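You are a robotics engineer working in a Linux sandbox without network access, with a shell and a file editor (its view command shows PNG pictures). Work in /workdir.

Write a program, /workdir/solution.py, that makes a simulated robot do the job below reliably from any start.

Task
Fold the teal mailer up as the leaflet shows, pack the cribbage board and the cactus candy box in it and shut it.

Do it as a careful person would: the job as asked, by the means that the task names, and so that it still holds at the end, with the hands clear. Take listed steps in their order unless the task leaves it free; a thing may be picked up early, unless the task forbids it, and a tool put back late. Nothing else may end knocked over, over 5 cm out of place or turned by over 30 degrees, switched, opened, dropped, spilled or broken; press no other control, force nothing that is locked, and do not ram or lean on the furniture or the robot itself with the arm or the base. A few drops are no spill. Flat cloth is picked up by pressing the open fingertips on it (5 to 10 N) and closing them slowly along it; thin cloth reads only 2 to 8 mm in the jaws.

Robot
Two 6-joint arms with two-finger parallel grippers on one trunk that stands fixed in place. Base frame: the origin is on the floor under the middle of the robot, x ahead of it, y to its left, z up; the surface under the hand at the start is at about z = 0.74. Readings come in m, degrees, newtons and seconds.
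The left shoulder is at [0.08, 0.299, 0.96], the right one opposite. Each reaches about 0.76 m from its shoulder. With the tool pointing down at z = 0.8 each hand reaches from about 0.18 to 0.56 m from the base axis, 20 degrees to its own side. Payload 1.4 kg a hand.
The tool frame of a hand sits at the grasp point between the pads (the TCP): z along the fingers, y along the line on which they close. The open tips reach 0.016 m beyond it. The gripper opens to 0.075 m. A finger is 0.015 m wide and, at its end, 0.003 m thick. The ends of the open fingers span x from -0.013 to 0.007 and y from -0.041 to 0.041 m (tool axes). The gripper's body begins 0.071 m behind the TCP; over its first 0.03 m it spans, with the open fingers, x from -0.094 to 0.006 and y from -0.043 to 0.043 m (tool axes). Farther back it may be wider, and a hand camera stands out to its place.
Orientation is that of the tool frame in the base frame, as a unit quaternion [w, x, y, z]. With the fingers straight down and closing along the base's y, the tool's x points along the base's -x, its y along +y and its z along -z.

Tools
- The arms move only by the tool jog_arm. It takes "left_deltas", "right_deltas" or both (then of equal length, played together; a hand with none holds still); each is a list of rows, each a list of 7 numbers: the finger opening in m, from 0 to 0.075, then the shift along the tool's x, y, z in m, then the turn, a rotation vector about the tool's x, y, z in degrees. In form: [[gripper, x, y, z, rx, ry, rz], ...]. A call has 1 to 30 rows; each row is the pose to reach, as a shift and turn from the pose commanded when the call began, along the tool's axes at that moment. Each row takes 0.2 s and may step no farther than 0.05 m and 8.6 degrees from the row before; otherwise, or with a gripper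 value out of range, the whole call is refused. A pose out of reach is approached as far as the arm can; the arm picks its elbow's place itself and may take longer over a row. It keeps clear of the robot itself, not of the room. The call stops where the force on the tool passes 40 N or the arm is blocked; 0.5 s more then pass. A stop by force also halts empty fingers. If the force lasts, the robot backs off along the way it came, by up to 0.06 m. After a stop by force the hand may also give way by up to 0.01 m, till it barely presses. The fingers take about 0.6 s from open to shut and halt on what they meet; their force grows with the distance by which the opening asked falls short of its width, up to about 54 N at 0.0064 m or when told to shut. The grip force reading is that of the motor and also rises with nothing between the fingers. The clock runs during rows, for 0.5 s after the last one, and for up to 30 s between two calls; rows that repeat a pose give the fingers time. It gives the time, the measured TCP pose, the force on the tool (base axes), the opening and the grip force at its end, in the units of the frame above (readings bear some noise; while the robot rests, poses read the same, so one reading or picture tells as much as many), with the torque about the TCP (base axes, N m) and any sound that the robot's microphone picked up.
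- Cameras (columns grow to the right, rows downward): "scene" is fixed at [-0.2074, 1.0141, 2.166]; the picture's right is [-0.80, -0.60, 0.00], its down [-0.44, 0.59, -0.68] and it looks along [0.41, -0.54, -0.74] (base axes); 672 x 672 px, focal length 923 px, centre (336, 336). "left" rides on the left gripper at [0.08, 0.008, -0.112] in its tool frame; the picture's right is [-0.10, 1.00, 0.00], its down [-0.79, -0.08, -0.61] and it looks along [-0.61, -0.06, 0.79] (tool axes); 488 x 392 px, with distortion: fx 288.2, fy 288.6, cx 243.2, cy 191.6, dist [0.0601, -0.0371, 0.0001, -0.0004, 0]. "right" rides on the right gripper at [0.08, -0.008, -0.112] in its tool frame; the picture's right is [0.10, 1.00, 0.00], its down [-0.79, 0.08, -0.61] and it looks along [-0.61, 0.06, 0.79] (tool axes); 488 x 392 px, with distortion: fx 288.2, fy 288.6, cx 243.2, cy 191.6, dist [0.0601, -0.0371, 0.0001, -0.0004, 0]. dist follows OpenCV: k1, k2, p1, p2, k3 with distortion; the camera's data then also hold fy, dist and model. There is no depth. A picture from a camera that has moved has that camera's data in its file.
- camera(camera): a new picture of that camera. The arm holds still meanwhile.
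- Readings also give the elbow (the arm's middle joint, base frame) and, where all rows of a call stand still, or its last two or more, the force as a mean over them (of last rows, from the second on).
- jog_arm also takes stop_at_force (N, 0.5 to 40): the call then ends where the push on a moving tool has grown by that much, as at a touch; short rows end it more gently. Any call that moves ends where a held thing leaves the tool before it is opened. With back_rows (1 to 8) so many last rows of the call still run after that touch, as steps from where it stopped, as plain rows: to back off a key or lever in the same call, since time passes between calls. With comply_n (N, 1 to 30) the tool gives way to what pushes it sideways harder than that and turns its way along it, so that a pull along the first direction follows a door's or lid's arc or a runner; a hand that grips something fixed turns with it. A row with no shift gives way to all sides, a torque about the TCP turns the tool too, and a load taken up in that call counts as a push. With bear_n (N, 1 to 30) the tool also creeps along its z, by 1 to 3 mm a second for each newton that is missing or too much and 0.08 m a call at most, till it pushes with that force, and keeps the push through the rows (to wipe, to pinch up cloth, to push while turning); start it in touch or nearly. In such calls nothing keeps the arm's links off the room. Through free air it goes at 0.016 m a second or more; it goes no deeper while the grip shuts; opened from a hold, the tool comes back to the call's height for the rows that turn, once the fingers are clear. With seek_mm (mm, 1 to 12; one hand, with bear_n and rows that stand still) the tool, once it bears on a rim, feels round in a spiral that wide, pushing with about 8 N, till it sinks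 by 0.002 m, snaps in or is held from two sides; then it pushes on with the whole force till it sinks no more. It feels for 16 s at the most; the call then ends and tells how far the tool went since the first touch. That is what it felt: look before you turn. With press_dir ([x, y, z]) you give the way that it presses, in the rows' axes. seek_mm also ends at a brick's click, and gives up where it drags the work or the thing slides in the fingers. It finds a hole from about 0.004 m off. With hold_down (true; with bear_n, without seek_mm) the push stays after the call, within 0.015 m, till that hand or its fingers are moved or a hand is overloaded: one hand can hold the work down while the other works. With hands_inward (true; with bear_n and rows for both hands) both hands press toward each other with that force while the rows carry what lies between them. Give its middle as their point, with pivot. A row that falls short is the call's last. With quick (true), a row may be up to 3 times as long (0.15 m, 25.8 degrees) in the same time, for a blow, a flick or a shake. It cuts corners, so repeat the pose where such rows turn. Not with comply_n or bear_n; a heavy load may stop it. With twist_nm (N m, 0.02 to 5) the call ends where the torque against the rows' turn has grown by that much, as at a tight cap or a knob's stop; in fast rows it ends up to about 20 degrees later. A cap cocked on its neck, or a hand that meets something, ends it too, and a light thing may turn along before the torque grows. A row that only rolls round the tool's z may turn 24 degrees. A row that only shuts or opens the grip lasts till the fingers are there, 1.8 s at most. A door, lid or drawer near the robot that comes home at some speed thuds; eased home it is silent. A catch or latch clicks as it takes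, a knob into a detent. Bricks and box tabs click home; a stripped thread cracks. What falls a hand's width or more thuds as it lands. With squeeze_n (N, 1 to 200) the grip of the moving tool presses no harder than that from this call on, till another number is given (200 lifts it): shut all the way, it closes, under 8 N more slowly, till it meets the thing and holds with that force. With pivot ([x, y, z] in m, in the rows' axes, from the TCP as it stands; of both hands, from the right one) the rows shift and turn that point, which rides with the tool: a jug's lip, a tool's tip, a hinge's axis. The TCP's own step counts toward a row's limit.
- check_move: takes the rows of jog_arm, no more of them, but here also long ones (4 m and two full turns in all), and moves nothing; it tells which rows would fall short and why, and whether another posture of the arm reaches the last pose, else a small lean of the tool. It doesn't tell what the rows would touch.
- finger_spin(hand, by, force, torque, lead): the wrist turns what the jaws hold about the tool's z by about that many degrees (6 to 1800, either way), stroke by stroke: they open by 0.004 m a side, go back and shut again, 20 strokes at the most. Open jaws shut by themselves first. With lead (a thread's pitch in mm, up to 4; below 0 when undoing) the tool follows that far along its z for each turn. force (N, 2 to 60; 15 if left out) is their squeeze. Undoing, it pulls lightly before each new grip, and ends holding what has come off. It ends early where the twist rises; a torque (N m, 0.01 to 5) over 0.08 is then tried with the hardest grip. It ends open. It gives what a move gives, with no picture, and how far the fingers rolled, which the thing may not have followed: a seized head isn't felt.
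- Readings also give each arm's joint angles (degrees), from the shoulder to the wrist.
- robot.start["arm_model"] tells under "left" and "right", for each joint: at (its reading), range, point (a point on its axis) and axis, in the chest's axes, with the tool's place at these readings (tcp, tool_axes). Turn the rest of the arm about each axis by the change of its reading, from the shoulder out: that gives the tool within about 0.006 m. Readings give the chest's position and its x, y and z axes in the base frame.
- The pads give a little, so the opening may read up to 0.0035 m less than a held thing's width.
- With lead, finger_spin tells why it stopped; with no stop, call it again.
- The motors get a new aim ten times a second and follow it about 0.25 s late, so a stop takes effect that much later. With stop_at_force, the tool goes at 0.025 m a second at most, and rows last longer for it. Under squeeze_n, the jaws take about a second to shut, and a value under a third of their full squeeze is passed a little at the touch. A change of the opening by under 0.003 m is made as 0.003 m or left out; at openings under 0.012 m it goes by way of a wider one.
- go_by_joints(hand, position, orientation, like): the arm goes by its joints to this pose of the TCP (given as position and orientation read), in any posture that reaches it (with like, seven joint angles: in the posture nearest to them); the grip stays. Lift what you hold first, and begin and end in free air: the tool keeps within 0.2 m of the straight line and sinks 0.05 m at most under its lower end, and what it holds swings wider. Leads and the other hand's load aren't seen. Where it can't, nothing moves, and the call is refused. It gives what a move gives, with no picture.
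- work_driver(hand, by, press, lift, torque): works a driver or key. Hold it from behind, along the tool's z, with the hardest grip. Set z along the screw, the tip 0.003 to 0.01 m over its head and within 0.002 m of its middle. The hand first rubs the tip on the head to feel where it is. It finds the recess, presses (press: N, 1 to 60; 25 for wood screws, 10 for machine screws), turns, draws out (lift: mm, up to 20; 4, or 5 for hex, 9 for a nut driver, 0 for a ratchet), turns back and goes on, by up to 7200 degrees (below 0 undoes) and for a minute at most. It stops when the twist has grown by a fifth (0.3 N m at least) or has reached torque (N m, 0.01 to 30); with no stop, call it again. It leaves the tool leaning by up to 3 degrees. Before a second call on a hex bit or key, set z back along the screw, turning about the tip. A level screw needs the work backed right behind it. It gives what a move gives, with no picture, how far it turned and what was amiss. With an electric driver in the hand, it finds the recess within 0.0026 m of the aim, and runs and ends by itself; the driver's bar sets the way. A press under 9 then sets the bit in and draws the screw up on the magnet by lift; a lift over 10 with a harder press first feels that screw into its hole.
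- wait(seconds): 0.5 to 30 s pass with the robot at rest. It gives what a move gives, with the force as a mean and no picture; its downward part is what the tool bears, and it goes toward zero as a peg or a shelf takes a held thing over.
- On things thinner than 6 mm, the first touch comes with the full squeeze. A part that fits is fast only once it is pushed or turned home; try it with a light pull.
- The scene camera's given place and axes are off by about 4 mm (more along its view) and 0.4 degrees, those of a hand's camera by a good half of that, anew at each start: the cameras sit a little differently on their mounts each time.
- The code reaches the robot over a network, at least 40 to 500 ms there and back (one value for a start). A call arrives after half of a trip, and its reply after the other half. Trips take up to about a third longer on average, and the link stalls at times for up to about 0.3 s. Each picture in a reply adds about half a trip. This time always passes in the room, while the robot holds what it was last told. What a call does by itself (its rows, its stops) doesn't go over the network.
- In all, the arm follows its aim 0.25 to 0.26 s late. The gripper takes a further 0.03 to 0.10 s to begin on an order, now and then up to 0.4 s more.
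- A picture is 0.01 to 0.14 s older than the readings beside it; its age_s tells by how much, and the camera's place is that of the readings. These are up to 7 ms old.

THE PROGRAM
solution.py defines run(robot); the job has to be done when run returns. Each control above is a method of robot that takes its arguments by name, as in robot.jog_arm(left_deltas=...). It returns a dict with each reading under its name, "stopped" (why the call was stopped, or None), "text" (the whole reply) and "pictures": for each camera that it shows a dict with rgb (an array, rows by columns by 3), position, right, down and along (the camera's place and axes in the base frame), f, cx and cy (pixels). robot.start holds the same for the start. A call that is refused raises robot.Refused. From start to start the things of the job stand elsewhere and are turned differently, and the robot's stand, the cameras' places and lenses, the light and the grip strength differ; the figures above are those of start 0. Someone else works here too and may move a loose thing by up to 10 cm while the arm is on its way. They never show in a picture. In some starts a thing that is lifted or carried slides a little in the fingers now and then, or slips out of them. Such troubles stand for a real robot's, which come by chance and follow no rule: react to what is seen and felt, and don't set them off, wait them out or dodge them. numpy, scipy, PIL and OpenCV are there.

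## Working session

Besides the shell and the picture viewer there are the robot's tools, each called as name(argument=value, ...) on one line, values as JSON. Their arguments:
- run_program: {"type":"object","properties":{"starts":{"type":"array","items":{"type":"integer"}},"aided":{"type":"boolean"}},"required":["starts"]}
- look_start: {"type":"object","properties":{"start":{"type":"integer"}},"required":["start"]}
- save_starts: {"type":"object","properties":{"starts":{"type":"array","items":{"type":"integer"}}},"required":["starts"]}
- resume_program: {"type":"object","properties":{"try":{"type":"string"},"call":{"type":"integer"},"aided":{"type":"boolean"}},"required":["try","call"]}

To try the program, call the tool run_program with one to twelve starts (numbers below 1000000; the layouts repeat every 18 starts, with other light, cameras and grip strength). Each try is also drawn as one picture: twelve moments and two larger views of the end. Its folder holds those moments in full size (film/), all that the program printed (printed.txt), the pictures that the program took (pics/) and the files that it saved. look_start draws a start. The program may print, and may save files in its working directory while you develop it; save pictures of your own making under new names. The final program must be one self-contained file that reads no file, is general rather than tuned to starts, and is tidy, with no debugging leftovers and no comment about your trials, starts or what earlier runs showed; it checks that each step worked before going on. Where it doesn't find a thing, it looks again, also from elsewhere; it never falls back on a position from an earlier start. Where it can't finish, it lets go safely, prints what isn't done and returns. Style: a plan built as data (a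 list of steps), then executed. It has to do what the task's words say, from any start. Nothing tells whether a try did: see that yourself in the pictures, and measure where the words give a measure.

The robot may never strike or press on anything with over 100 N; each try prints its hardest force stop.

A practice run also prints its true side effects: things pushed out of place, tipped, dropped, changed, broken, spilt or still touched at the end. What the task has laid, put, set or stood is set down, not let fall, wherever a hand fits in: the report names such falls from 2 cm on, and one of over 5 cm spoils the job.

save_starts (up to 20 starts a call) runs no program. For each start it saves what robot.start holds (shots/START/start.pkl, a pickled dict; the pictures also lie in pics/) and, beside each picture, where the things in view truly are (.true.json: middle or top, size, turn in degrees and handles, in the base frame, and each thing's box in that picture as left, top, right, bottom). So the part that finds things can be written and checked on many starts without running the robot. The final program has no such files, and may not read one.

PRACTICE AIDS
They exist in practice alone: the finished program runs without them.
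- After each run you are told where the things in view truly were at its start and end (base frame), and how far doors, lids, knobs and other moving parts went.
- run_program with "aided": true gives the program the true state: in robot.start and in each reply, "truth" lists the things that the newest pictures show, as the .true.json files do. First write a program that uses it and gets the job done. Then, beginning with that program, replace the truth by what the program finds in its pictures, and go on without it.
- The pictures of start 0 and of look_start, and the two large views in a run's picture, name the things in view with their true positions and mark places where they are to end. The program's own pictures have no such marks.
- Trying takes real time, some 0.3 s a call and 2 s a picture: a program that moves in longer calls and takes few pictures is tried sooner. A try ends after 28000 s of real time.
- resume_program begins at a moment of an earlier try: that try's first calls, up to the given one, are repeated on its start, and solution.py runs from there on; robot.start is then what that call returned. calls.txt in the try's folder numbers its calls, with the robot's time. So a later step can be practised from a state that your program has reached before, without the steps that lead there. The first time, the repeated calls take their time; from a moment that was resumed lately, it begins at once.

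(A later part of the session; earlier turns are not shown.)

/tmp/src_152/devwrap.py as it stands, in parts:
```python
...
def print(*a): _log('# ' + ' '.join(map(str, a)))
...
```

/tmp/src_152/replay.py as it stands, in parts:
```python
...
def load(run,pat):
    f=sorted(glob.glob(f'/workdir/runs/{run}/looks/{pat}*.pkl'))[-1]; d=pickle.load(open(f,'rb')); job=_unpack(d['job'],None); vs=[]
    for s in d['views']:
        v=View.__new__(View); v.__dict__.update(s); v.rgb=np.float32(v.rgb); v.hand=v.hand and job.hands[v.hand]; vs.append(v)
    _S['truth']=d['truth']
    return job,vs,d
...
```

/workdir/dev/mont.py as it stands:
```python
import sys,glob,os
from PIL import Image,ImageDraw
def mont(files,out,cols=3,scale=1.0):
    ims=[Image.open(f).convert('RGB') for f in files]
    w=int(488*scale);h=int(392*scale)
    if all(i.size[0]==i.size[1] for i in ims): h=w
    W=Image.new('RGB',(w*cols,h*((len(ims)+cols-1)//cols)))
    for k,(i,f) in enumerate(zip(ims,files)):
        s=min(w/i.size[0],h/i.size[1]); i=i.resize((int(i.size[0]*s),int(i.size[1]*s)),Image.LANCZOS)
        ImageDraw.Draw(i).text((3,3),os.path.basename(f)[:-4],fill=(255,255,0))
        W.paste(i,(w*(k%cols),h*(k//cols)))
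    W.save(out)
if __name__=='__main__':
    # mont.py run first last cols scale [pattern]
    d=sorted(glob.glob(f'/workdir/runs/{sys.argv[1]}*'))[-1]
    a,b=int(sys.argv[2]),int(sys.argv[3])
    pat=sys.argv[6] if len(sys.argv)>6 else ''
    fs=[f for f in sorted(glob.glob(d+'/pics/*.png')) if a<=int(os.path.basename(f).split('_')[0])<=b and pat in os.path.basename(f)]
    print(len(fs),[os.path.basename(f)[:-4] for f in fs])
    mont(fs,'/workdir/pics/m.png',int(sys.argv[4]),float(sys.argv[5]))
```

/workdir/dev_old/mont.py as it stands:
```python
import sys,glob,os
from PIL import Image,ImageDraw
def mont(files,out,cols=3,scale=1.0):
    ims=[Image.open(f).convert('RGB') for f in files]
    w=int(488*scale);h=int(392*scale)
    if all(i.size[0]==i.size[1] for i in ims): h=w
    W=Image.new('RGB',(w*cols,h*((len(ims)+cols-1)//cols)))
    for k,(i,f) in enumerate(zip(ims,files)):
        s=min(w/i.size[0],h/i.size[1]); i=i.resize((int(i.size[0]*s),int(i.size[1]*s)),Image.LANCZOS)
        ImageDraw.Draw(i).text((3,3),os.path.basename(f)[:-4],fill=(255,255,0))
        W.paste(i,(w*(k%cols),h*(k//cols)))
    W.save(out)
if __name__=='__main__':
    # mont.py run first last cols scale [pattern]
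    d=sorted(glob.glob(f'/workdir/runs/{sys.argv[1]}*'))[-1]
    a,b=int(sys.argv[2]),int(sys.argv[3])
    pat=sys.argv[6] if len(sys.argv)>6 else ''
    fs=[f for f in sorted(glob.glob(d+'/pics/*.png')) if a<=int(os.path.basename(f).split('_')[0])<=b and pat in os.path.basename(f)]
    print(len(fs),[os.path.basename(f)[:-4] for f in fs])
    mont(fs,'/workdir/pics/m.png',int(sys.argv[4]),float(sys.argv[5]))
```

```bash
cd /workdir; cat src/p3.py
```

```text
# ---------------------------------------------------------------------------------------------- the table and the items

def hue(rgb):
    """0 for red to 1 for yellow."""
    return (rgb[..., 1] - rgb[..., 2]) / np.maximum(rgb[..., 0] - rgb[..., 2], 1)


def is_warm(rgb):
    return (rgb[..., 0] > 50) & (rgb[..., 0] > 1.07 * rgb[..., 2]) & (hue(rgb) > .3) & (hue(rgb) < 1.1)


def is_brown(rgb):
    return is_warm(rgb) & (rgb[..., 0] > 1.3 * rgb[..., 2]) & (hue(rgb) < .75)


def is_table(rgb, tint):
    return is_brown(rgb) & (abs(hue(rgb) - tint) < .08)


def filled(mask, size):
    return cv2.morphologyEx(np.uint8(mask), cv2.MORPH_CLOSE, np.ones((size, size), np.uint8)) > 0


def pale_wood(view):
    """Pixels that are yellower and brighter than the table, or brown in the mailer: all of them, and the sure ones."""
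    rgb, table = view.rgb, np.float32(view.table & is_table(view.rgb, view.tint))
    around = cv2.blur(rgb[..., 1] * table, (121, 121)) / (cv2.blur(table, (121, 121)) + 1e-6)
    yellow = is_warm(rgb) & ((hue(rgb) > view.tint + .07) | (rgb[..., 0] > 250)) & (rgb[..., 2] > .4 * rgb[..., 0])
    shaded = view.inside & (rgb[..., 0] > rgb[..., 1]) & (rgb[..., 1] > rgb[..., 2] + 6)
    return (yellow & (rgb[..., 1] > ratio * around) | shaded for ratio in (1.3, 1.45))


def pink(view):
    """Pixels that may be pink, and those that surely are."""
    red, green, blue = np.moveaxis(view.rgb, 2, 0)
    return (red > 1.12 * green + 8) & (blue > green), (red > 1.3 * green + 10) & (blue > 1.12 * green + 3)


class Item:
    """A box-shaped thing to pack. `place` is its x, y and yaw in the room, `floor` the height of its underside."""

    def __init__(self, name, size, colour):
        self.name, self.size, self.colour = name, np.array(size), colour
        self.top, self.shape = ([block(*np.outer(size[:2], (-.5, .5)), zs)] for zs in (size[2:], (0, size[2])))
        self.place, self.floor, self.packed = None, TABLE, False

    @property
    def pose(self):
        return lying(*self.place, self.floor)

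    @property
    def side(self):
        return -1 if self.place[1] > 0 else 1

    def mask(self, view, camera):
        """The patches of its colour that are not too large or too small for it, with their holes filled."""
        maybe, sure = self.colour(view)
        maybe = np.uint8(filled(maybe & view.table & ~view.hidden, 3))
        maybe = cv2.morphologyEx(maybe, cv2.MORPH_OPEN, np.ones((3, 3)))
        mask, largest = np.zeros_like(maybe), self.size * (1 + 45 / (camera[2, 3] - TABLE)) ** 2 + 40
        for border in cv2.findContours(maybe, cv2.RETR_EXTERNAL, cv2.CHAIN_APPROX_SIMPLE)[0]:
            hull = cv2.convexHull(border)
            width, length = sorted(cv2.minAreaRect(np.float32(view.on_plane(camera, hull[:, 0], TABLE + 15)[:, :2]))[1])
            patch = cv2.fillConvexPoly(np.zeros_like(mask), hull, 1)
            if 12 < width < largest[1] and length < largest[0] and sure[patch > 0].mean() > .15:
                mask |= patch
        return mask > 0

    def distance(self, points):
        return norm(np.maximum(abs(apply(inv(lying(*self.place)), points)[..., :2]) - self.size[:2] / 2, 0), axis=-1)


def table_edge(tops, places, axis, default):
    """The first place, going outward along an axis of pictures from above, at which the table ends in a long line."""
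    order = np.argsort(abs(places - 600 * (axis == 0)))
    votes = seen = np.zeros(len(places) - 6)
    for rgb, sight, table in tops:
        rgb, sight, table = (np.moveaxis(image, axis, 0)[order] for image in (np.log(rgb + 20), sight, table))
        sharp, lasting = norm(rgb[2:-4] - rgb[4:-2], axis=2) > .2, norm(rgb[:-6] - rgb[6:], axis=2) > .25
        clear = table[:-6] & sight[6:]
        votes, seen = votes + (clear & sharp & lasting).sum(1), seen + clear.sum(1)
    ends = places[order][3:-3][(votes > 20) & (votes > .5 * seen)]
    return ends[0] if len(ends) else default


def stand_corner(tops, xs, ys, default):
    """The near left corner of the leaflet's stand: the end of the line where the table meets white card."""
    bare = np.any([table for _, _, table in tops], 0)
    border = []
    for rgb, sight, table in tops:
        white = sight & (rgb.min(2) > .75 * rgb.max(2)) & (rgb.min(2) > 90)
        rows, columns = np.nonzero(table[:-8] & ~white[1:-7] & white[2:-6] & white[3:-5] & ~bare[8:])
        border += list(zip(xs[rows + 2], ys[columns]))
    if len(border) < 25:
        return default
    border = np.array(border)
    lines = (abs(border @ (1, slope) - x) < 8 for slope in np.arange(-.15, .151, .025) for x in xs)
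    foot = border[max(lines, key=np.count_nonzero)]
    foot = foot[(abs(foot[:, 1, None] - foot[:, 1]) < 30).sum(1) > 5]
    foot = foot[foot[:, 1].argsort()]
    foot = max(np.split(foot, np.flatnonzero(np.diff(foot[:, 1]) > 120) + 1), key=len)
    if len(foot) < 20:
        return default
    end = foot[:, 1].max()
    return np.array([np.median(foot[foot[:, 1] > end - 100, 0]) - 5, end + 10.])


class Room:
    """What limits the work: the table's edges, the leaflet's stand and the robot's own shelf."""
    LEAN, STAND_LENGTH = rad(35), 360

    def __init__(self):
        self.front, self.left, self.right = 150, 580, -580
        self.stand = np.array([900., -700])
        self.berth = 0

    def measure(self, views, cameras):
        def tops(xs, ys):
            points = np.stack([*np.meshgrid(xs, ys, indexing='ij'), np.full((len(xs), len(ys)), TABLE)], -1)
            for view, camera in zip(views, cameras):
                rgb, sight = view.from_above(camera, points)
                yield rgb, sight & ~is_teal(rgb), sight & is_table(rgb, view.tint)

        xs = np.arange(130, 370, 5)
        self.front = table_edge(tops(xs, np.arange(-440, 440, 5)), xs, 0, self.front)
        xs, ys = np.arange(self.front + 20, self.front + 260, 5), np.arange(380, 600, 5)
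        self.left = table_edge(tops(xs, ys), ys, 1, self.left)
        self.right = table_edge(tops(xs, -ys), -ys, 1, self.right)
        xs, ys = np.arange(380, 780, 5), np.arange(-600, 200, 5)
        self.stand = stand_corner(list(tops(xs, ys)), xs, ys, self.stand)

    def table_in(self, view, camera):
        """The part of a picture that shows the table top, up to the height of what lies on it."""
        x, y = self.stand
        top = self.STAND_LENGTH * np.array([np.sin(self.LEAN), 0, np.cos(self.LEAN)])
        foot = block((x, x + top[0]), (y, y - 430), [TABLE])
        table = block((self.front, 790), (self.right, self.left), (TABLE, TABLE + 20))
        return view.paint(inv(camera), [table]) > view.paint(inv(camera), [np.r_[foot, foot[:2] + top]])

    def stand_distance(self, points):
        x, z = points[..., 0] - self.stand[0], points[..., 2] - TABLE
        sin, cos = np.sin(self.LEAN), np.cos(self.LEAN)
        gaps = np.stack([z * sin - x * cos, x * sin + z * cos - self.STAND_LENGTH, points[..., 1] - self.stand[1]])
        return norm(np.maximum(gaps, 0), axis=0) + np.minimum(gaps.max(0), 0)

    def clearance(self, true, read, spare=0):
        """The least distance of an arm's balls from the robot's body, and from the stand with some room to spare."""
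        points, radii = np.r_[true, read][:, :3], np.r_[true, read][:, 3]
        shelf = norm(points - np.clip(points, SHELF.min(0), SHELF.max(0)), axis=1) - self.berth
        shoulders = norm(abs(points) - np.clip(points, (80, 300, 910), (80, 300, 970)), axis=1) - 45
        stand = self.stand_distance(true[:, :3]) - true[:, 3] - spare
        return min((np.minimum(shelf, shoulders) - radii).min(), stand.min())


def card_clearance(balls, box, angles):
    """The least distance of balls from the mailer and the table."""
    least = balls[:, 2] - TABLE
    for name, panel in PANELS.items():
        local = apply(inv(box @ panel_frame(angles, name)), balls[:, :3])
        least = np.minimum(least, np.hypot(np.maximum(outside(panel, local), 0), local[:, 2] - CARD / 2))
    return (least - balls[:, 3]).min()


def ball_clearance(one, other):
    """The least distance between two arms, as they are or as they are read."""
    return min((cdist(a[:, :3], b[:, :3]) - a[:, 3:] - b[:, 3]).min() for a, b in zip(one, other))


# ------------------------------------------------------------------------------------------------------------ the hands

class Hand:
    """One arm. Its joints are soft, so forces are made by sending it beyond the pose at which it is to stand."""
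    STIFFNESS = 1000 * np.array([80, 80, 80, 10, 10, 10])
    FRICTION = rad([.22, .65, .55, .4, .4, .37])
    UPPER_ARM = 8

    def __init__(self, job, name, side):
        self.job, self.name, self.side = job, name, side
        self.arm = Arm(job.reading, name)
        self.sent, self.sent_gap = self.read_pose(), self.opening
        self.sag, self.snag, self.heading = np.zeros((3, 6))
        self.grip = self.load = None
        self.bend = 90
        self.mount_errors = []
        self.pictured_at = self.joints()
        self.relax()

    def relax(self):
        """Forgets what was planned and takes the measured pose as the one at which to stand."""
        self.target, self.gap = self.joints(), self.sent_gap
        self.force, self.torque, self.contact = np.zeros((3, 3))

    @property
    def other(self):
        return self.job.hands[-self.side]

    @property
    def opening(self):
        return 1000 * self.job.reading[self.name + '_finger_gap']

    def read_pose(self):
        w, x, y, z = self.job.reading[self.name + '_orientation']
        position = 1000 * np.array(self.job.reading[self.name + '_position'])
        return frame(Rotation.from_quat([x, y, z, w]).as_matrix(), position) @ TIP

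    def joints(self):
        return self.arm.solve(self.read_pose(), rad(self.job.reading[self.name + '_joint angles'])[Arm.JOINTS])[0]

    def at(self, q=None):
        """The true pose in the room, now or at other joint angles."""
        return self.job.estimate.fingertips(self, self.joints() if q is None else q)

    def goal(self, base=None):
        """The pose at which the hand is to stand, in the mailer's frame."""
        return inv(self.job.box if base is None else base) @ self.at(self.target)

    def point(self, spot=(0, 0, 0)):
        """Where a spot of the hand is, in the mailer's frame."""
        return apply(inv(self.job.box) @ self.at(), spot)

    def aim(self, camera, lean_x, lean_y):
        """An orientation given for the left hand, mirrored for the right one."""
        return aim(camera, lean_x, lean_y) if self.side < 0 else aim(180 - camera, -lean_x, lean_y)

    def solve(self, goal, q=None):
        q = self.arm.solve(goal)[0] if q is None else q
        for _ in range(2):
            q, miss = self.arm.solve(self.arm.forward(q) @ inv(self.at(q)) @ goal, q)
        return q, miss

    def loaded(self, q, force, torque=(0, 0, 0)):
        return q + np.r_[force, torque] @ self.arm.jacobian(q, self.contact)[1] / self.STIFFNESS

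    def joint_margin(self, q):
        return np.degrees(min(*q - self.arm.low, *self.arm.high - q, (q[2] - rad(24)) / 2))

    def balls(self, q, gap):
        """The hand and the arm below the elbow: where they truly are, and where the robot takes them to be."""
        cloud, links = hand_cloud(self.side, 15 * round(gap / 15)), self.arm.links(q)[self.UPPER_ARM:]
        return [np.r_[np.insert(apply(pose, cloud), 3, 2, 1), links] for pose in (self.at(q), self.arm.forward(q))]

    def plan(self, path=None, gap=None, force=None, torque=None, base=None, speed=30, rate=6, rows=None, hold=1,
             learn=True):
        """Rows of pose and gap that follow `path`, `speed` mm and `rate` degrees a row, or so many `rows` a pose.

        Poses, forces and torques are given in `base`, by default the mailer's frame. Gaps and forces may be lists
        like the path. With `learn`, a move without force also measures how the joints lag.
        """
        base = self.job.box if base is None else base
        gaps = np.ravel(self.gap if gap is None else gap)
        gaps = np.r_[self.gap if np.ndim(gap) else gaps[0], gaps]
        if path is None and force is None:
            self.gap = gaps[-1]
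            return self, [(self.sent, self.gap)] * (1 + hold), False
        start = self.at(self.target)
        poses = [start, *([start] if path is None else base @ np.reshape(path, (-1, 4, 4)))]
        forces = [self.force, *([self.force] if force is None else np.reshape(force, (-1, 3)) @ base[:3, :3].T)]
        torques = [self.torque, self.torque if torque is None else base[:3, :3] @ torque]
        keys = [[values[min(k, len(values) - 1)] for values in (poses, gaps, forces, torques)]
                for k in range(max(len(poses), len(forces)))]
        result, q, heading, snag = [], self.target, self.heading, self.snag
        for a, b in zip(keys, keys[1:]):
            count = rows or int(max(*apart(a[0], b[0]) / (speed, rate), norm(b[2] - a[2]) / 2.5) - 1e-3) + 1
            for t in np.arange(1, count + 1) / count:
                width, push, twist_ = ((1 - t) * u + t * v for u, v in zip(a[1:], b[1:]))
                last, (q, miss) = q, self.solve(blend(a[0], b[0], t), q)
                if miss > 15:
                    raise Trouble(f'the {self.name} hand cannot reach')
                heading = np.clip(heading + (q - last) / rad(.15), -1, 1)
                snag = snag * np.exp(-abs(q - last) / rad(12))
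                wanted = self.loaded(q, push, twist_) + self.sag + snag + self.FRICTION * heading
                result.append((self.arm.forward(np.clip(wanted, self.arm.low + .005, self.arm.high - .005)), width))
        self.target, self.heading, self.snag = q, heading, snag
        _, self.gap, self.force, self.torque = keys[-1]
        return self, result + result[-1:] * hold, learn and not self.force.any() and not self.grip

    def learn(self):
        """Splits the joints' miss into a lasting part, the sag, and a part that holds only nearby, the snag."""
        miss = np.clip(self.target - self.joints(), -rad(1.5), rad(1.5))
        self.sag, self.snag = np.clip((self.sag + .15 * miss, self.snag + .55 * miss), -rad(2), rad(2))

    def go(self, *args, **options):
        self.job.send(self.plan(*args, **options))

    def route(self, goal, gap, base=None):
        """Poses in the room on a way by the joints to `goal` that keeps clear of everything."""
        job, goal = self.job, (self.job.box if base is None else base) @ goal
        end, miss = self.solve(goal)
        if miss > 20:
            raise Trouble(f'the {self.name} hand cannot reach')
        others, box, angles = self.other.balls(self.other.target, self.other.gap), job.box, job.angles

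        def clearance(q):
            balls = self.balls(q, max(gap, self.gap))
            return np.array([card_clearance(balls[0], box, angles), job.room.clearance(*balls),
                             ball_clearance(balls, others)])

        def sampled(stops, step):
            return [a + (b - a) * t for a, b in zip(stops, stops[1:])
< truncated 15 characters >     for t in np.linspace(0, 1, 2 + int(abs(b - a).max() / rad(step)))[1:]]

        def cost(stops):
            way = sampled(stops, 5)
            wanted = np.min([[room + 1.2 * np.degrees(abs(q - near).max()) for q in way] for near, room in ends], 0)
            return len(way), (np.maximum(np.minimum(wanted, 30) - [clearance(q) for q in way], 0) ** 2).sum() / 10

        ends = [(q, clearance(q) - 3) for q in (self.target, end)]
        best = [self.target, end]
        length, danger = cost(best)
        hub = self.solve(shift((90, 0, -145) if self.load else 0) @ rest_pose(self))[0]
        backed = [self.solve(drawn_back(self.at(q), 50), q)[0] for q in best]
        for trial in range(30):
            if danger < 1 or danger < 8 and trial > 6:
                break
            share = job.random.uniform(.2, 1.1)
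            via = (1 - share) * (self.target + (end - self.target) * job.random.random()) + share * hub
            via = np.clip(via + job.random.normal(0, rad(trial / 2), 6), self.arm.low + .1, self.arm.high - .1)
            stops = [self.target, *backed[:trial % 2], via, *backed[1:1 + trial // 2 % 2], end]
            if sum(result := cost(stops)) < length + danger:
                best, (length, danger) = stops, result
        return [self.at(q) for q in sampled(best, 12)]

    def travel(self, goal, gap=None, base=None):
        gap = self.gap if gap is None else gap
        self.go(self.route(goal, gap, base), gap, base=ROOM, speed=42, rate=8)

    def look(self, needed=False):
        return self.job.look(self, needed)

    def calibrate_mount(self, view):
        """Sets the camera's place on the hand by where the open fingertips show in its picture."""
        if self.opening > 74.5 and len(self.mount_errors) < 5:
            guesses = view.pixels(apply(inv(view.mount), [(6.3, y, -3.4) for y in (-38.75, 38.75)]))
            pixels = [fingertip_pixel(view.rgb, guess) for guess in guesses]
            if all(pixel is not None for pixel in pixels):
                rays = view.rays(pixels) @ view.mount[:3, :3].T
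                rays /= rays[:, 2:]
                middle = view.mount[:3, 3] + rays.mean(0) * 77.5 / norm(rays[0] - rays[1])
                self.mount_errors.append((6.3, .7, -3.4) - middle)
        if self.mount_errors:
            view.mount[:3, 3] += np.median(self.mount_errors, 0)


def shortfall(margins):
    return (np.maximum(1 - np.array(margins), 0) ** 2).sum()


def rest_pose(hand):
    return put((290, -310 * hand.side, TABLE + 190), aim(180))


def viewpoint(target, orientation, distance):
    """The hand's pose from which its camera sees `target` above the fingertips."""
    return put(target, orientation, np.array([80, 0, -128]) + distance * turn(Y, -20) @ Z)


# -------------------------------------------------------------------------------------------------------------- the job

def merit(fit):
    _, found, due = fit
    return 2 * found - due


class Job:
    """The robot, what is known of the scene, and the ways to move and to look that all steps share."""

    def __init__(self, robot):
        self.robot, self.reading, self.sounds = robot, robot.start, ''
        self.random = np.random.default_rng(0)
        self.estimate = Estimate()
        self.hands = {side: Hand(self, name, side) for name, side in (('left', -1), ('right', 1))}
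        self.left, self.right = self.hands.values()
        self.items = {item.name: item for item in (Item('cribbage board', (115, 42, 17), pale_wood),
                                                   Item('candy box', (95, 55, 19), pink))}
        self.room = Room()
        self.done, self.firmly = set(), False

    @property
    def box(self):
        return self.estimate.box

    @property
    def angles(self):
        return self.estimate.angles

    @property
    def is_folded(self):
        return {'left top', 'right top'} <= set(self.estimate.fixed)

    def call(self, tool, **arguments):
        try:
            reply = getattr(self.robot, tool)(**arguments)
        except self.robot.Refused as refusal:
            raise Trouble(f'refused: {refusal}') from refusal
        self.reading = {**self.reading, **reply}
        self.sounds += reply.get('heard', '')
        return reply

    def wait(self, seconds):
        self.call('wait', seconds=seconds)

    def give_up(self, why):
        for hand in self.hands.values():
            hand.relax()
        raise Trouble(why)

    def play(self, rows):
        """One call of the robot for rows of {hand: (pose, gap)}, if it can follow them all."""
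        deltas = {}
        for hand in rows[0]:
            steps = [TIP @ inv(hand.sent) @ row[hand][0] @ inv(TIP) for row in rows]
            deltas[hand.name + '_deltas'] = [
                np.r_[np.clip(row[hand][1], 0, 75) / 1000, step[:3, 3] / 1000, np.degrees(rotvec(step))].tolist()
                for row, step in zip(rows, steps)]
        if objection := re.search(r'row \d+: ([^;]*); short by', self.call('check_move', **deltas)['text']):
            self.room.berth = min(self.room.berth + 5, 15)
            self.give_up(objection.group(1))
        reply = self.call('jog_arm', **deltas)
        for hand in rows[0]:
            hand.sent, hand.sent_gap = rows[-1][hand]
        return reply

    def send(self, *plans):
        """Plays the rows that the hands have planned, together."""
        count = max(len(rows) for _, rows, _ in plans)
        ways = {hand: rows + rows[-1:] * (count - len(rows)) for hand, rows, _ in plans}
        pending = [{hand: rows[k] for hand, rows in ways.items()} for k in range(count)]
        while pending:
            last = {hand: hand.sent for hand in pending[0]}
            for k, row in enumerate(pending):
                size = max((apart(last[h] @ inv(TIP), row[h][0] @ inv(TIP)) / (47, 8.3)).max() for h in row)
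                if size > 1:
                    row = {h: (blend(last[h], row[h][0], 1 / np.ceil(size)), row[h][1]) for h in row}
                    pending.insert(k, row)
                last = {hand: row[hand][0] for hand in row}
            batch = list(takewhile(lambda row: all(apart(h.sent, row[h][0])[1] < 165 for h in row), pending[:30]))
            reply = self.play(batch)
            if not reply['stopped']:
                pending = pending[len(batch):]
                continue
            still = {hand: (hand.sent, hand.gap) for hand in self.hands.values()}
            for hand in self.hands.values():
                hand.sent = hand.read_pose()
            if 'held thing' not in reply['text'] or any(hand.load for hand in ways):
                self.give_up(f'a move was stopped: {reply["stopped"]}')
            row = int(re.search(r'stopped in row (\d+)', reply['text']).group(1))
            pending = [{**still, **rest} for rest in pending[min(row, len(pending) - 1):]]
        for hand, _, learn in plans:
            if learn:
                hand.learn()

    def view(self, hand=None, reply=None):
        """A picture of a hand's camera or, without a hand, of the scene camera."""
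        name = hand.name if hand else 'scene'
        view = View((reply or self.call('camera', camera=name))['pictures'][name])
        if hand:
            view.hand, view.joints, view.mount = hand, hand.joints(), inv(hand.read_pose()) @ view.mount
            hand.calibrate_mount(view)
            view.hide(view.mount, hand_shape(hand.side, hand.opening)[:-2], 4)
        camera = self.estimate.camera(view)
        view.hide(camera, [SHELF], 5)
        ball = np.r_[np.eye(3), -np.eye(3), block(*[(-.6, .6)] * 3)]
        for each in self.hands.values():
            view.hide(camera, [b[:3] + b[3] * ball for b in each.arm.links(each.joints())], 5)
            if each is not hand:
                view.hide(inv(each.at()) @ camera, hand_shape(each.side, each.opening), 5)
            if each.load:
                item, grasp = each.load
                view.hide(grasp @ inv(each.at()) @ camera, item.shape, 8)
        view.table = self.room.table_in(view, camera)
        view.inside = view.paint(inv(camera) @ self.box, [HOLLOW] * self.is_folded) > 0
        middle = view.paint(inv(camera), [block((290, 600), (-450, 450), [TABLE])]) > view.hidden
        hues = hue(view.rgb[middle & is_brown(view.rgb)])
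        view.tint = np.median(hues) if len(hues) else .5
        return view

    def fit(self, views, estimate):
        """An estimate after those of the pictures that bear it out, and the outline points found and due in all.

        An arm's first picture has to show much of the mailer, since a small part would fit in many ways.
        """
        total, joints = np.zeros(2), {hand: hand.pictured_at for hand in self.hands.values()}
        for view in views:
            estimate, side = estimate.copy(), view.hand and view.hand.side
            if side:
                estimate.move_arm(side, norm(view.joints - joints[view.hand]))
                joints[view.hand] = view.joints
            best, found, due = first = estimate.fitted(view, self.random)
            if due > 20 and found < .75 * due:
                best, found, due = max(first, *(estimate.fitted(view, self.random) for _ in range(2)), key=merit)
            if found >= max(15 if side in estimate.calibrated else 60, .5 * due):
                estimate = best
                estimate.calibrated.add(side)
            total += found, due
        return estimate, *total

    def take_in(self, *views):
        """Updates the estimate if the pictures bear it out, and tells whether they do."""
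        estimate, found, due = plain = self.fit(views, self.estimate)
        if found < .8 * due:
            estimate, found, due = max(plain, self.fit(views, self.estimate.shaken()), key=merit)
        if found < max(15, .5 * due):
            return False
        self.estimate = estimate
        for view in views:
            if view.hand:
                view.hand.pictured_at = view.joints
        return True

    def find_mailer(self, views, anywhere=False):
        """Searches the pictures for the mailer, near its last place or anywhere; tells whether it was found."""
        cameras, masks = [self.estimate.camera(view) for view in views], [is_teal(view.rgb) for view in views]
        matcher, before = Matcher(views, cameras, masks, mailer_shape(self.angles)), self.estimate
        near = place_of(self.box) + self.random.normal(0, (50, 50, 15), (150, 3))
        seeds = matcher.seeds(self.random, 500) if anywhere else near
        if len(seeds):
            self.estimate = before.shaken()
            self.estimate.move_box(20, 5, matcher.best(self.random, seeds, (35, 35, 10), 120 if anywhere else 40))
            if self.take_in(*views):
                return True
        self.estimate = before
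        return False

    def find_item(self, item, views, floor=TABLE):
        """Searches the pictures for an item; tells whether it was found."""
        pairs = zip(views, map(self.estimate.camera, views))
        sights = [(view, camera, mask) for view, camera in pairs if (mask := item.mask(view, camera)).any()]
        if not sights:
            return False
        matcher = Matcher(*zip(*sights), item.top, item.shape, floor)
        place = matcher.best(self.random, matcher.seeds(self.random, 250), (15, 15, 12), 50)
        score, seen = matcher.cover(place)
        if seen < 80 or score < .25 * seen:
            return False
        if item.place is not None:
            place[2] = item.place[2] + wrap(2 * (place[2] - item.place[2])) / 2
        item.place, item.floor = place, floor
        item.packed = self.is_folded and (abs(apply(inv(self.box), item.pose[:3, 3])[:2]) < (45, 35)).all()
        return True

    def look(self, hand, needed=False):
        """Corrects the estimate from a hand's camera. If the mailer has been moved, the step begins again."""
        view = self.view(hand)
        if self.take_in(view):
            return True
        before = self.box
        if self.find_mailer([view, self.view(hand.other), self.view()]):
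            if (apart(before, self.box) > (25, 12)).any():
                raise Trouble('the mailer is not where it was')
            return True
        if needed:
            raise Trouble('the mailer is not to be seen')
        return False

    def likeliest(self, views, outcomes):
        """The estimate for that outcome, a dict of crease: (angle, doubt), which the pictures bear out best.

        The first outcome is the expected one.
        """
        results = []
        for outcome in outcomes:
            estimate = self.estimate.shaken()
            for crease, belief in outcome.items():
                estimate.expect(crease, *belief)
            results.append((merit(self.fit(views, estimate)) + 8 * (not results), estimate))
        return max(results, key=lambda result: result[0])[1]

    def inspect(self, hands, *outcomes):
        """Finds out from new pictures which outcome a move has had."""
        views = [self.view(hand) for hand in hands]
        self.estimate = self.likeliest(views, outcomes)
        if not (self.take_in(*views) or self.find_mailer(views) or self.find_mailer(views, anywhere=True)):
            raise Trouble('the mailer does not look as it should')

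    def strain(self, base, stages, solved=None, spare=0):
        """How badly poses suit the arms and the room. A stage is a list of (hand, pose, force) that occur together."""
        solved, margins = {} if solved is None else solved, []
        for k, stage in enumerate(stages):
            bodies = []
            for hand, pose, force in stage:
                q, miss = hand.solve(base @ pose, solved.get((k, hand)))
                solved[k, hand] = q if miss < 1 else None
                bodies.append(hand.balls(q, 15))
                joints = min(hand.joint_margin(q), hand.joint_margin(hand.loaded(q, base[:3, :3] @ force)))
                margins += [(joints - miss) / 7, self.room.clearance(*bodies[-1], spare) / 18]
            if len(bodies) == 2:
                margins.append((ball_clearance(*bodies) - self.room.berth) / 12)
        return shortfall(margins)

    def best_place(self, usual, stages, supports=()):
        """The mailer's x, y and yaw, near the usual ones, that suit those stages and have `supports` on the table."""
        scale, solved, edges = np.array([50, 50, 15]), {}, mailer_edges(self.angles)

        def cost(step):
            box = lying(*usual + scale * step)
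            margins = [(apply(box, (*point, 0))[0] - self.room.front) / 15 for point in supports]
            margins.append((self.room.stand_distance(apply(box, edges)).min() - 15) / 25)
            return self.strain(box, stages, solved, 20) + shortfall(margins) + .15 * step @ step

        options = dict(initial_simplex=np.r_[[0 * X], .5 * np.eye(3)], xatol=.08, fatol=.02, maxfev=70)
        return usual + scale * minimize(cost, np.zeros(3), method='Nelder-Mead', options=options).x
```

```bash
cd /workdir; ls runs/152_start229 runs/152_start229/pics | head -30; ls runs/152_start229/pics/*.png | tail -60 | xargs -n1 basename | tr '\n' ' '; cat /tmp/mapc.py; cat /tmp/mont.py
```

```text
runs/152_start229:
calls.txt
film
film.png
pics
printed.txt
solution.py

runs/152_start229/pics:
000_left.json
000_left.png
000_right.json
000_right.png
000_scene.json
000_scene.png
001_scene.json
001_scene.png
002_left.json
002_left.png
003_right.json
003_right.png
009_left.json
009_left.png
010_right.json
010_right.png
011_scene.json
011_scene.png
017_left.json
017_left.png
018_right.json
589_right.png 603_right.png 608_left.png 620_left.png 621_right.png 622_scene.png 629_right.png 634_left.png 647_left.png 648_right.png 649_scene.png 656_right.png 661_left.png 670_left.png 671_left.png 676_left.png 686_left.png 703_left.png 710_right.png 717_right.png 723_left.png 732_left.png 733_right.png 734_scene.png 755_left.png 756_right.png 757_scene.png 760_left.png 769_left.png 778_left.png 785_left.png 799_left.png 806_left.png 811_left.png 824_left.png 835_left.png 843_right.png 856_right.png 867_right.png 874_right.png 888_right.png 893_left.png 905_left.png 906_right.png 907_scene.png 914_right.png 921_right.png 926_left.png 939_left.png 944_right.png 957_right.png 958_left.png 959_scene.png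 966_left.png 973_left.png 978_left.png 991_left.png 992_right.png 993_scene.png 996_left.png import sys,glob,os
run=sys.argv[1]
cams=[int(l.split()[0]) for l in open(f'/workdir/runs/{run}/calls.txt') if 'camera' in l]
pics=sorted((os.path.basename(f)[:-4] for f in glob.glob(f'/workdir/runs/{run}/pics/*.png')),key=lambda n:int(n.split('_')[0]))
pics=[p for p in pics if not p.startswith('000')]
print(len(cams),len(pics))
print(' '.join(f'{p}={c}' for p,c in zip(pics,cams) if int(sys.argv[2])<=int(p.split('_')[0])<=int(sys.argv[3])))
import sys
from PIL import Image, ImageDraw
run=sys.argv[1]; names=sys.argv[2:]
W,H=488,392
cols=4
rows=(len(names)+cols-1)//cols
m=Image.new('RGB',(W*cols,H*rows))
for k,n in enumerate(names):
    im=Image.open(f'/workdir/runs/{run}/pics/{n}.png').convert('RGB')
    if 'scene' in n: im=im.crop((200,220,500,461)).resize((W,H),Image.LANCZOS)
    ImageDraw.Draw(im).text((4,4),n,fill=(255,255,0))
    m.paste(im,(W*(k%cols),H*(k//cols)))
m.save('/workdir/pics/m.png')
```

```bash
cd /workdir; ls runs/152_start229/pics/*.png | xargs -n1 basename | sort -n | tail -50 | tr '\n' ' '; echo; python3 /tmp/mapc.py 152_start229 880 1300
```

```text
843_right.png 856_right.png 867_right.png 874_right.png 888_right.png 893_left.png 905_left.png 906_right.png 907_scene.png 914_right.png 921_right.png 926_left.png 939_left.png 944_right.png 957_right.png 958_left.png 959_scene.png 966_left.png 973_left.png 978_left.png 991_left.png 992_right.png 993_scene.png 996_left.png 1018_left.png 1019_right.png 1020_scene.png 1023_left.png 1046_left.png 1056_left.png 1057_right.png 1058_scene.png 1063_left.png 1082_left.png 1092_left.png 1093_right.png 1094_scene.png 1099_left.png 1116_left.png 1126_left.png 1127_right.png 1128_scene.png 1133_left.png 1159_left.png 1160_right.png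 1161_scene.png 1164_left.png 1190_left.png 1191_right.png 1192_scene.png 
168 168
888_right=838 893_left=843 905_left=855 906_right=856 907_scene=857 914_right=864 921_right=871 926_left=876 939_left=889 944_right=894 957_right=906 958_left=907 959_scene=908 966_left=915 973_left=922 978_left=927 991_left=940 992_right=941 993_scene=942 996_left=945 1018_left=966 1019_right=967 1020_scene=968 1023_left=971 1046_left=994 1056_left=1004 1057_right=1005 1058_scene=1006 1063_left=1011 1082_left=1030 1092_left=1040 1093_right=1041 1094_scene=1042 1099_left=1047 1116_left=1064 1126_left=1074 1127_right=1075 1128_scene=1076 1133_left=1081 1159_left=1107 1160_right=1108 1161_scene=1109 1164_left=1112 1190_left=1138 1191_right=1139 1192_scene=1140
```

```bash
cd /workdir; python3 /tmp/mont.py 152_start229 888_right 944_right 973_left 991_left 996_left 1018_left 1019_right 1023_left 1046_left 1056_left 1057_right 1058_scene 1063_left 1082_left 1092_left 1093_right
```

```text
(no output)
```

View /workdir/pics/m.png

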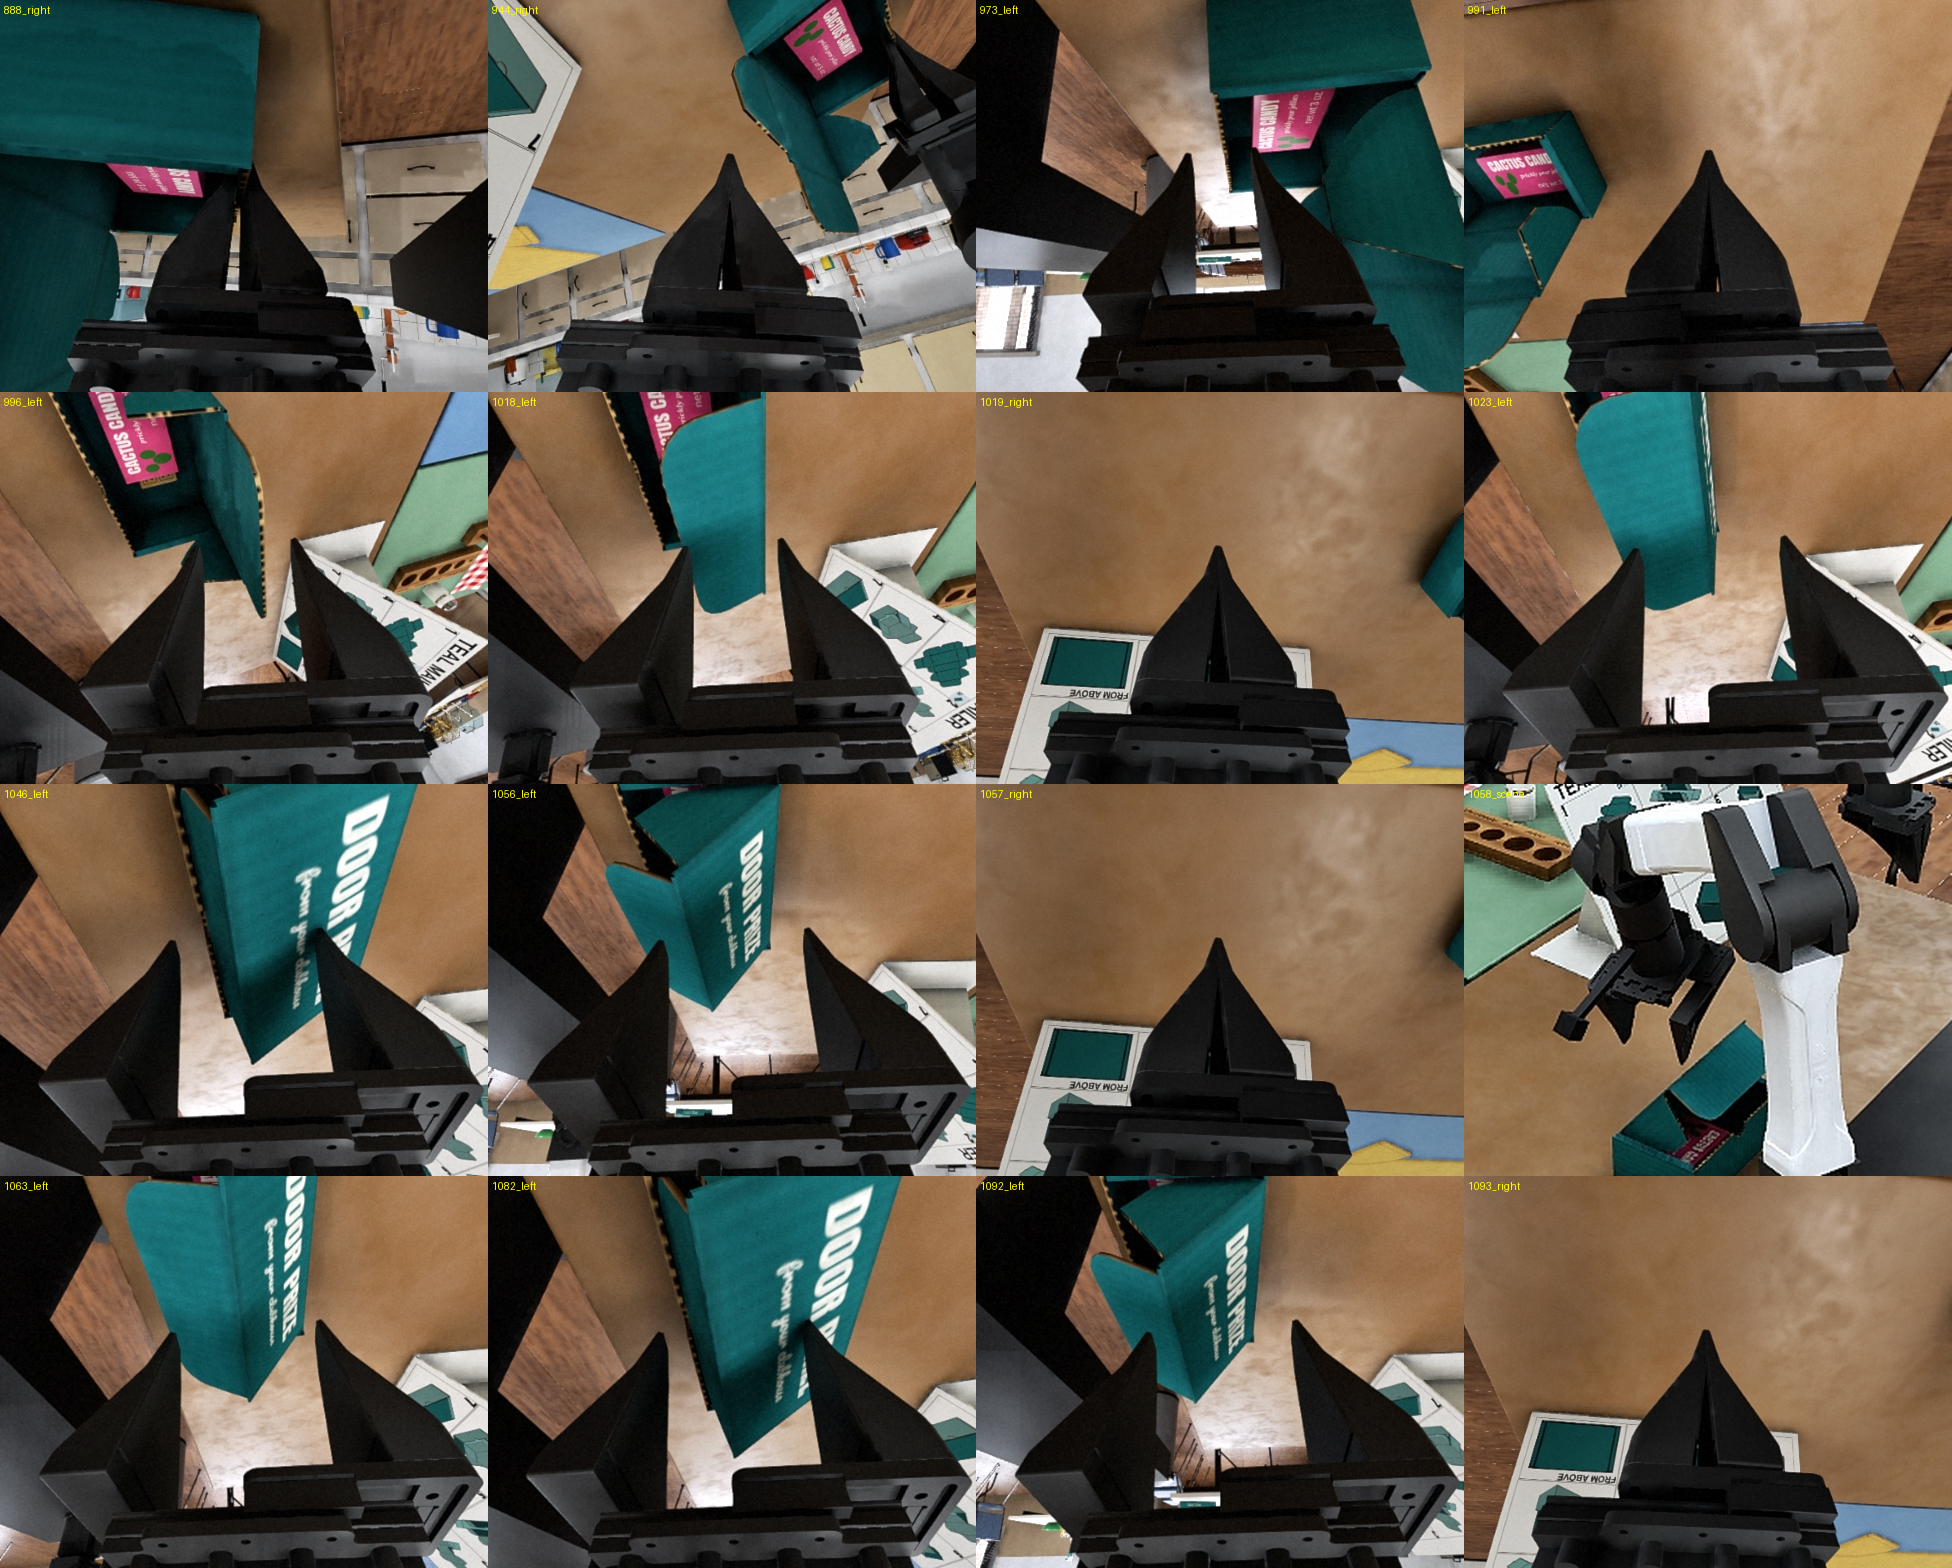

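```bash
cd /workdir; python3 /tmp/mont.py 152_start229 835_left 843_right 856_right 867_right 874_right 893_left 905_left 921_right 926_left 939_left 957_right 966_left 978_left 991_left 1159_left 1190_left
```

```text
(no output)
```

View /workdir/pics/m.png

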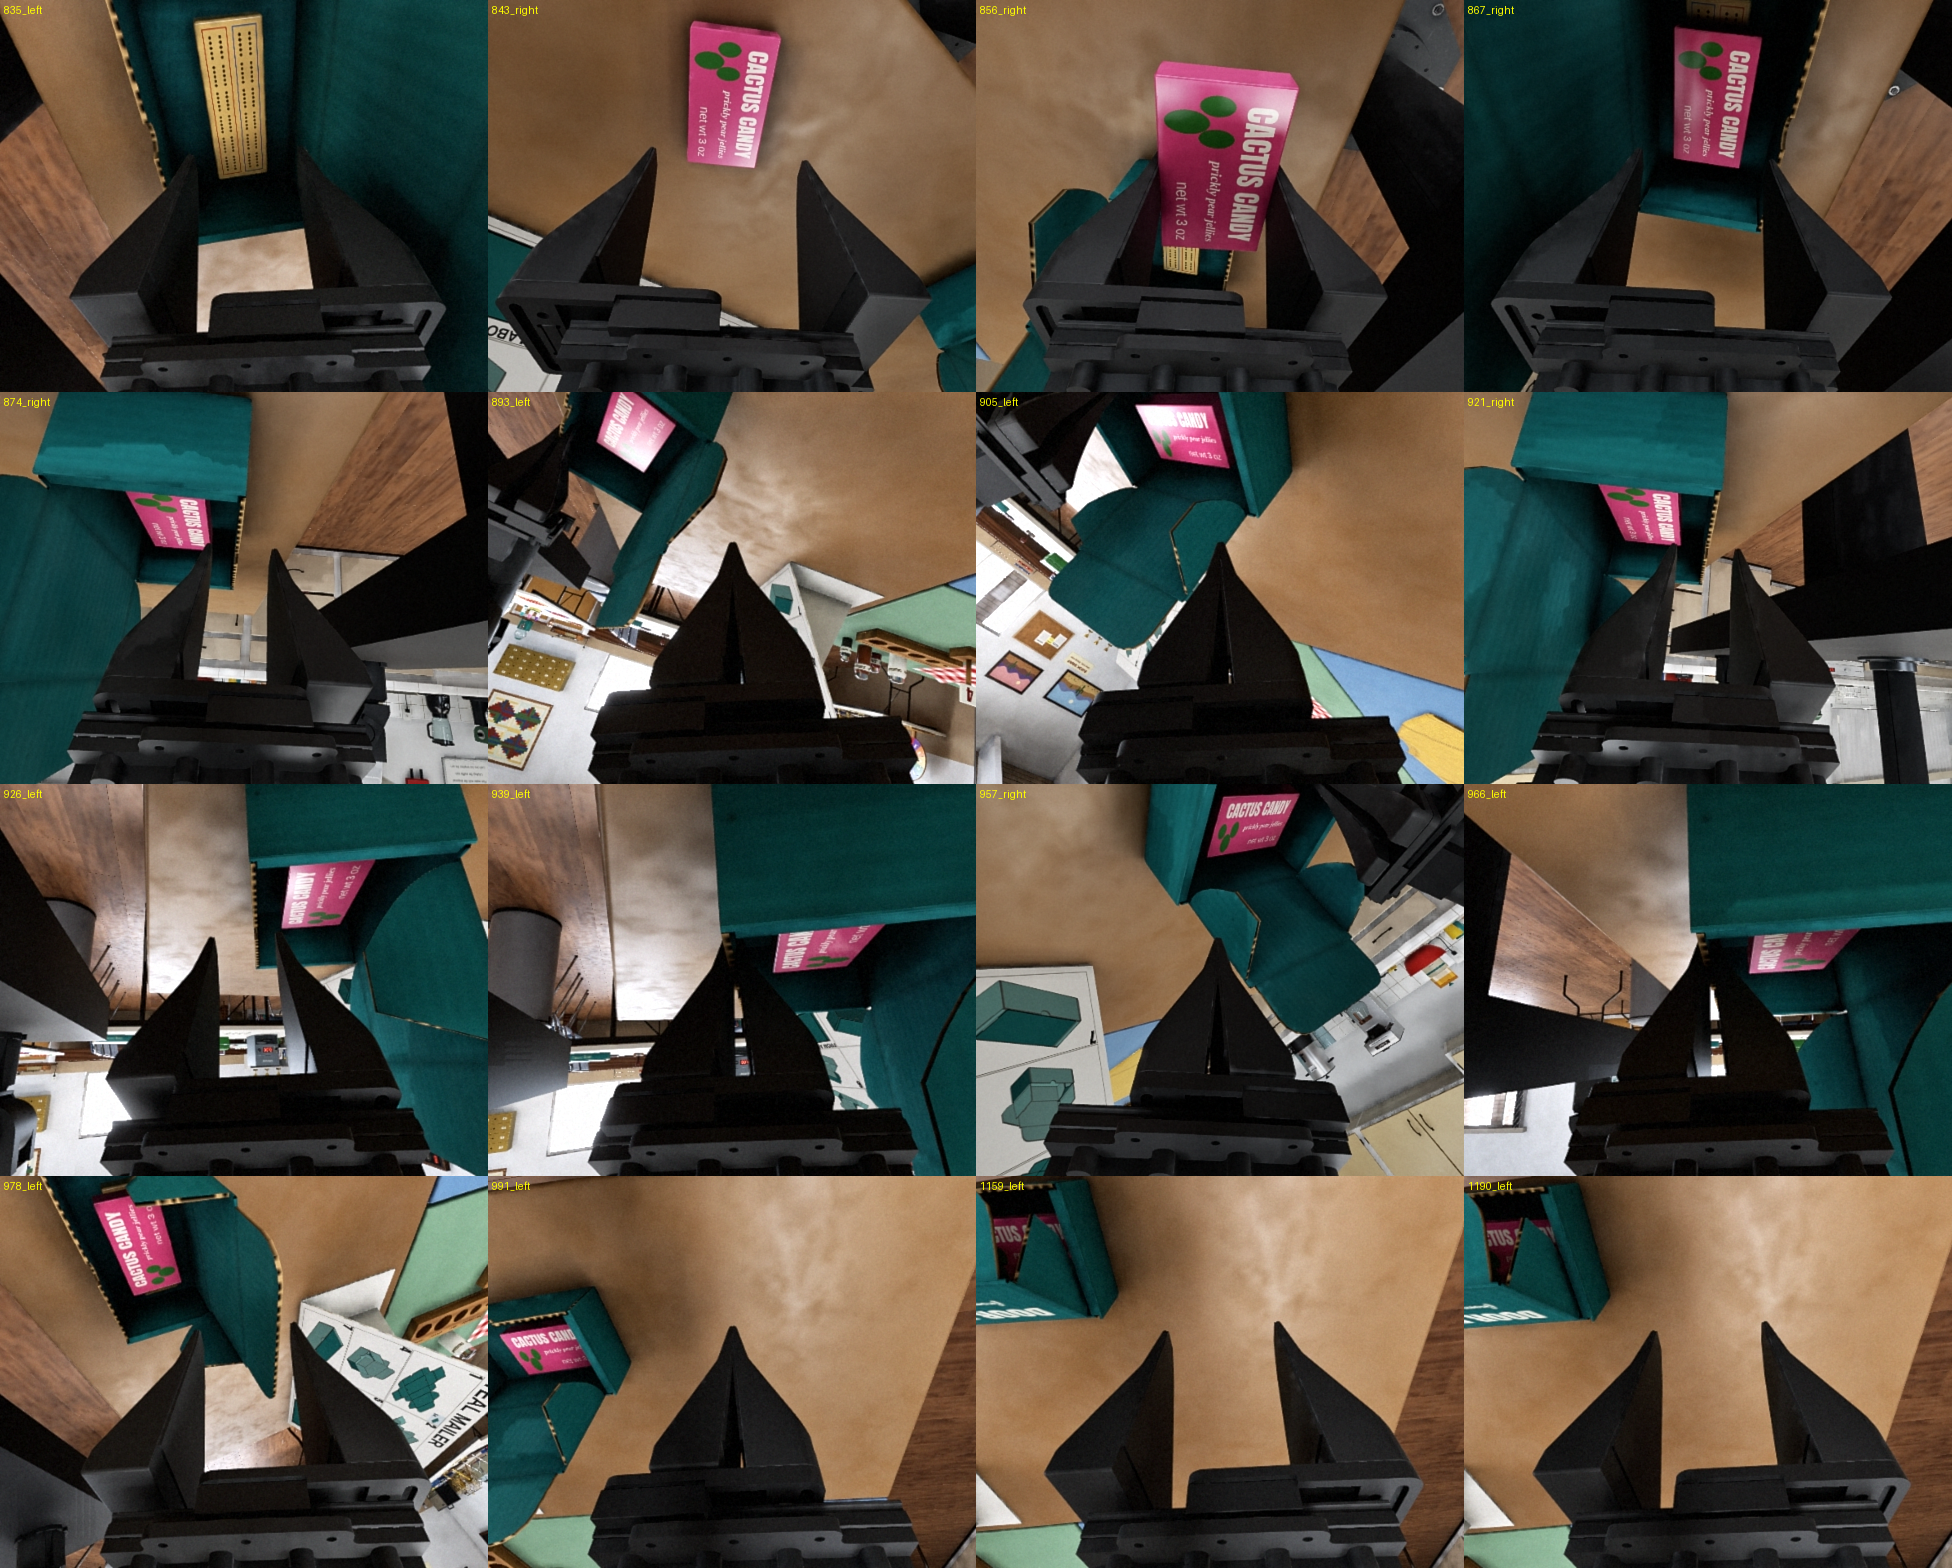

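```bash
cd /workdir; sed -n 920,950p runs/152_start229/calls.txt | cut -c1-200; python3 - <<'E'
import json
for n in ('973_left','978_left','991_left','996_left','1018_left'):
    d=json.load(open(f'/workdir/runs/152_start229/pics/{n}.json'))
    print(n,d['position'],d['along'])
E
ls runs/152_start229/film
```

```text
920 952.1 s check_move
921 953.5 s jog_arm
922 953.5 s camera
923 954.5 s check_move
924 958.7 s jog_arm
925 958.9 s check_move
926 963.1 s jog_arm
927 963.1 s camera
928 963.5 s check_move
929 964.7 s jog_arm
930 964.8 s check_move
931 966.4 s jog_arm
932 966.5 s check_move
933 967.5 s jog_arm
934 967.5 s check_move
935 968.5 s jog_arm
936 968.8 s check_move
937 972.6 s jog_arm
938 972.7 s check_move
939 973.7 s jog_arm
940 973.7 s camera
941 973.9 s camera
942 974.0 s camera
943 979.8 s check_move
944 983.6 s jog_arm
945 983.7 s camera
946 984.6 s check_move
947 985.8 s jog_arm
948 985.8 s check_move
949 987.4 s jog_arm
950 987.5 s check_move
973_left [0.3285, 0.2662, 0.9048] [-0.0719, -0.9716, -0.2251]
978_left [0.3501, 0.1953, 1.0822] [0.2249, -0.845, -0.485]
991_left [0.2014, 0.3306, 1.0479] [0.6844, -0.0705, -0.7257]
996_left [0.3535, 0.2139, 1.0842] [0.2674, -0.8195, -0.5069]
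1018_left [0.3443, 0.1946, 1.0522] [0.1778, -0.8273, -0.5329]
00_0s.png
01_56s.png
02_100s.png
03_188s.png
04_291s.png
05_472s.png
06_571s.png
07_706s.png
08_845s.png
09_1026s.png
10_1160s.png
11_1253s.png
```

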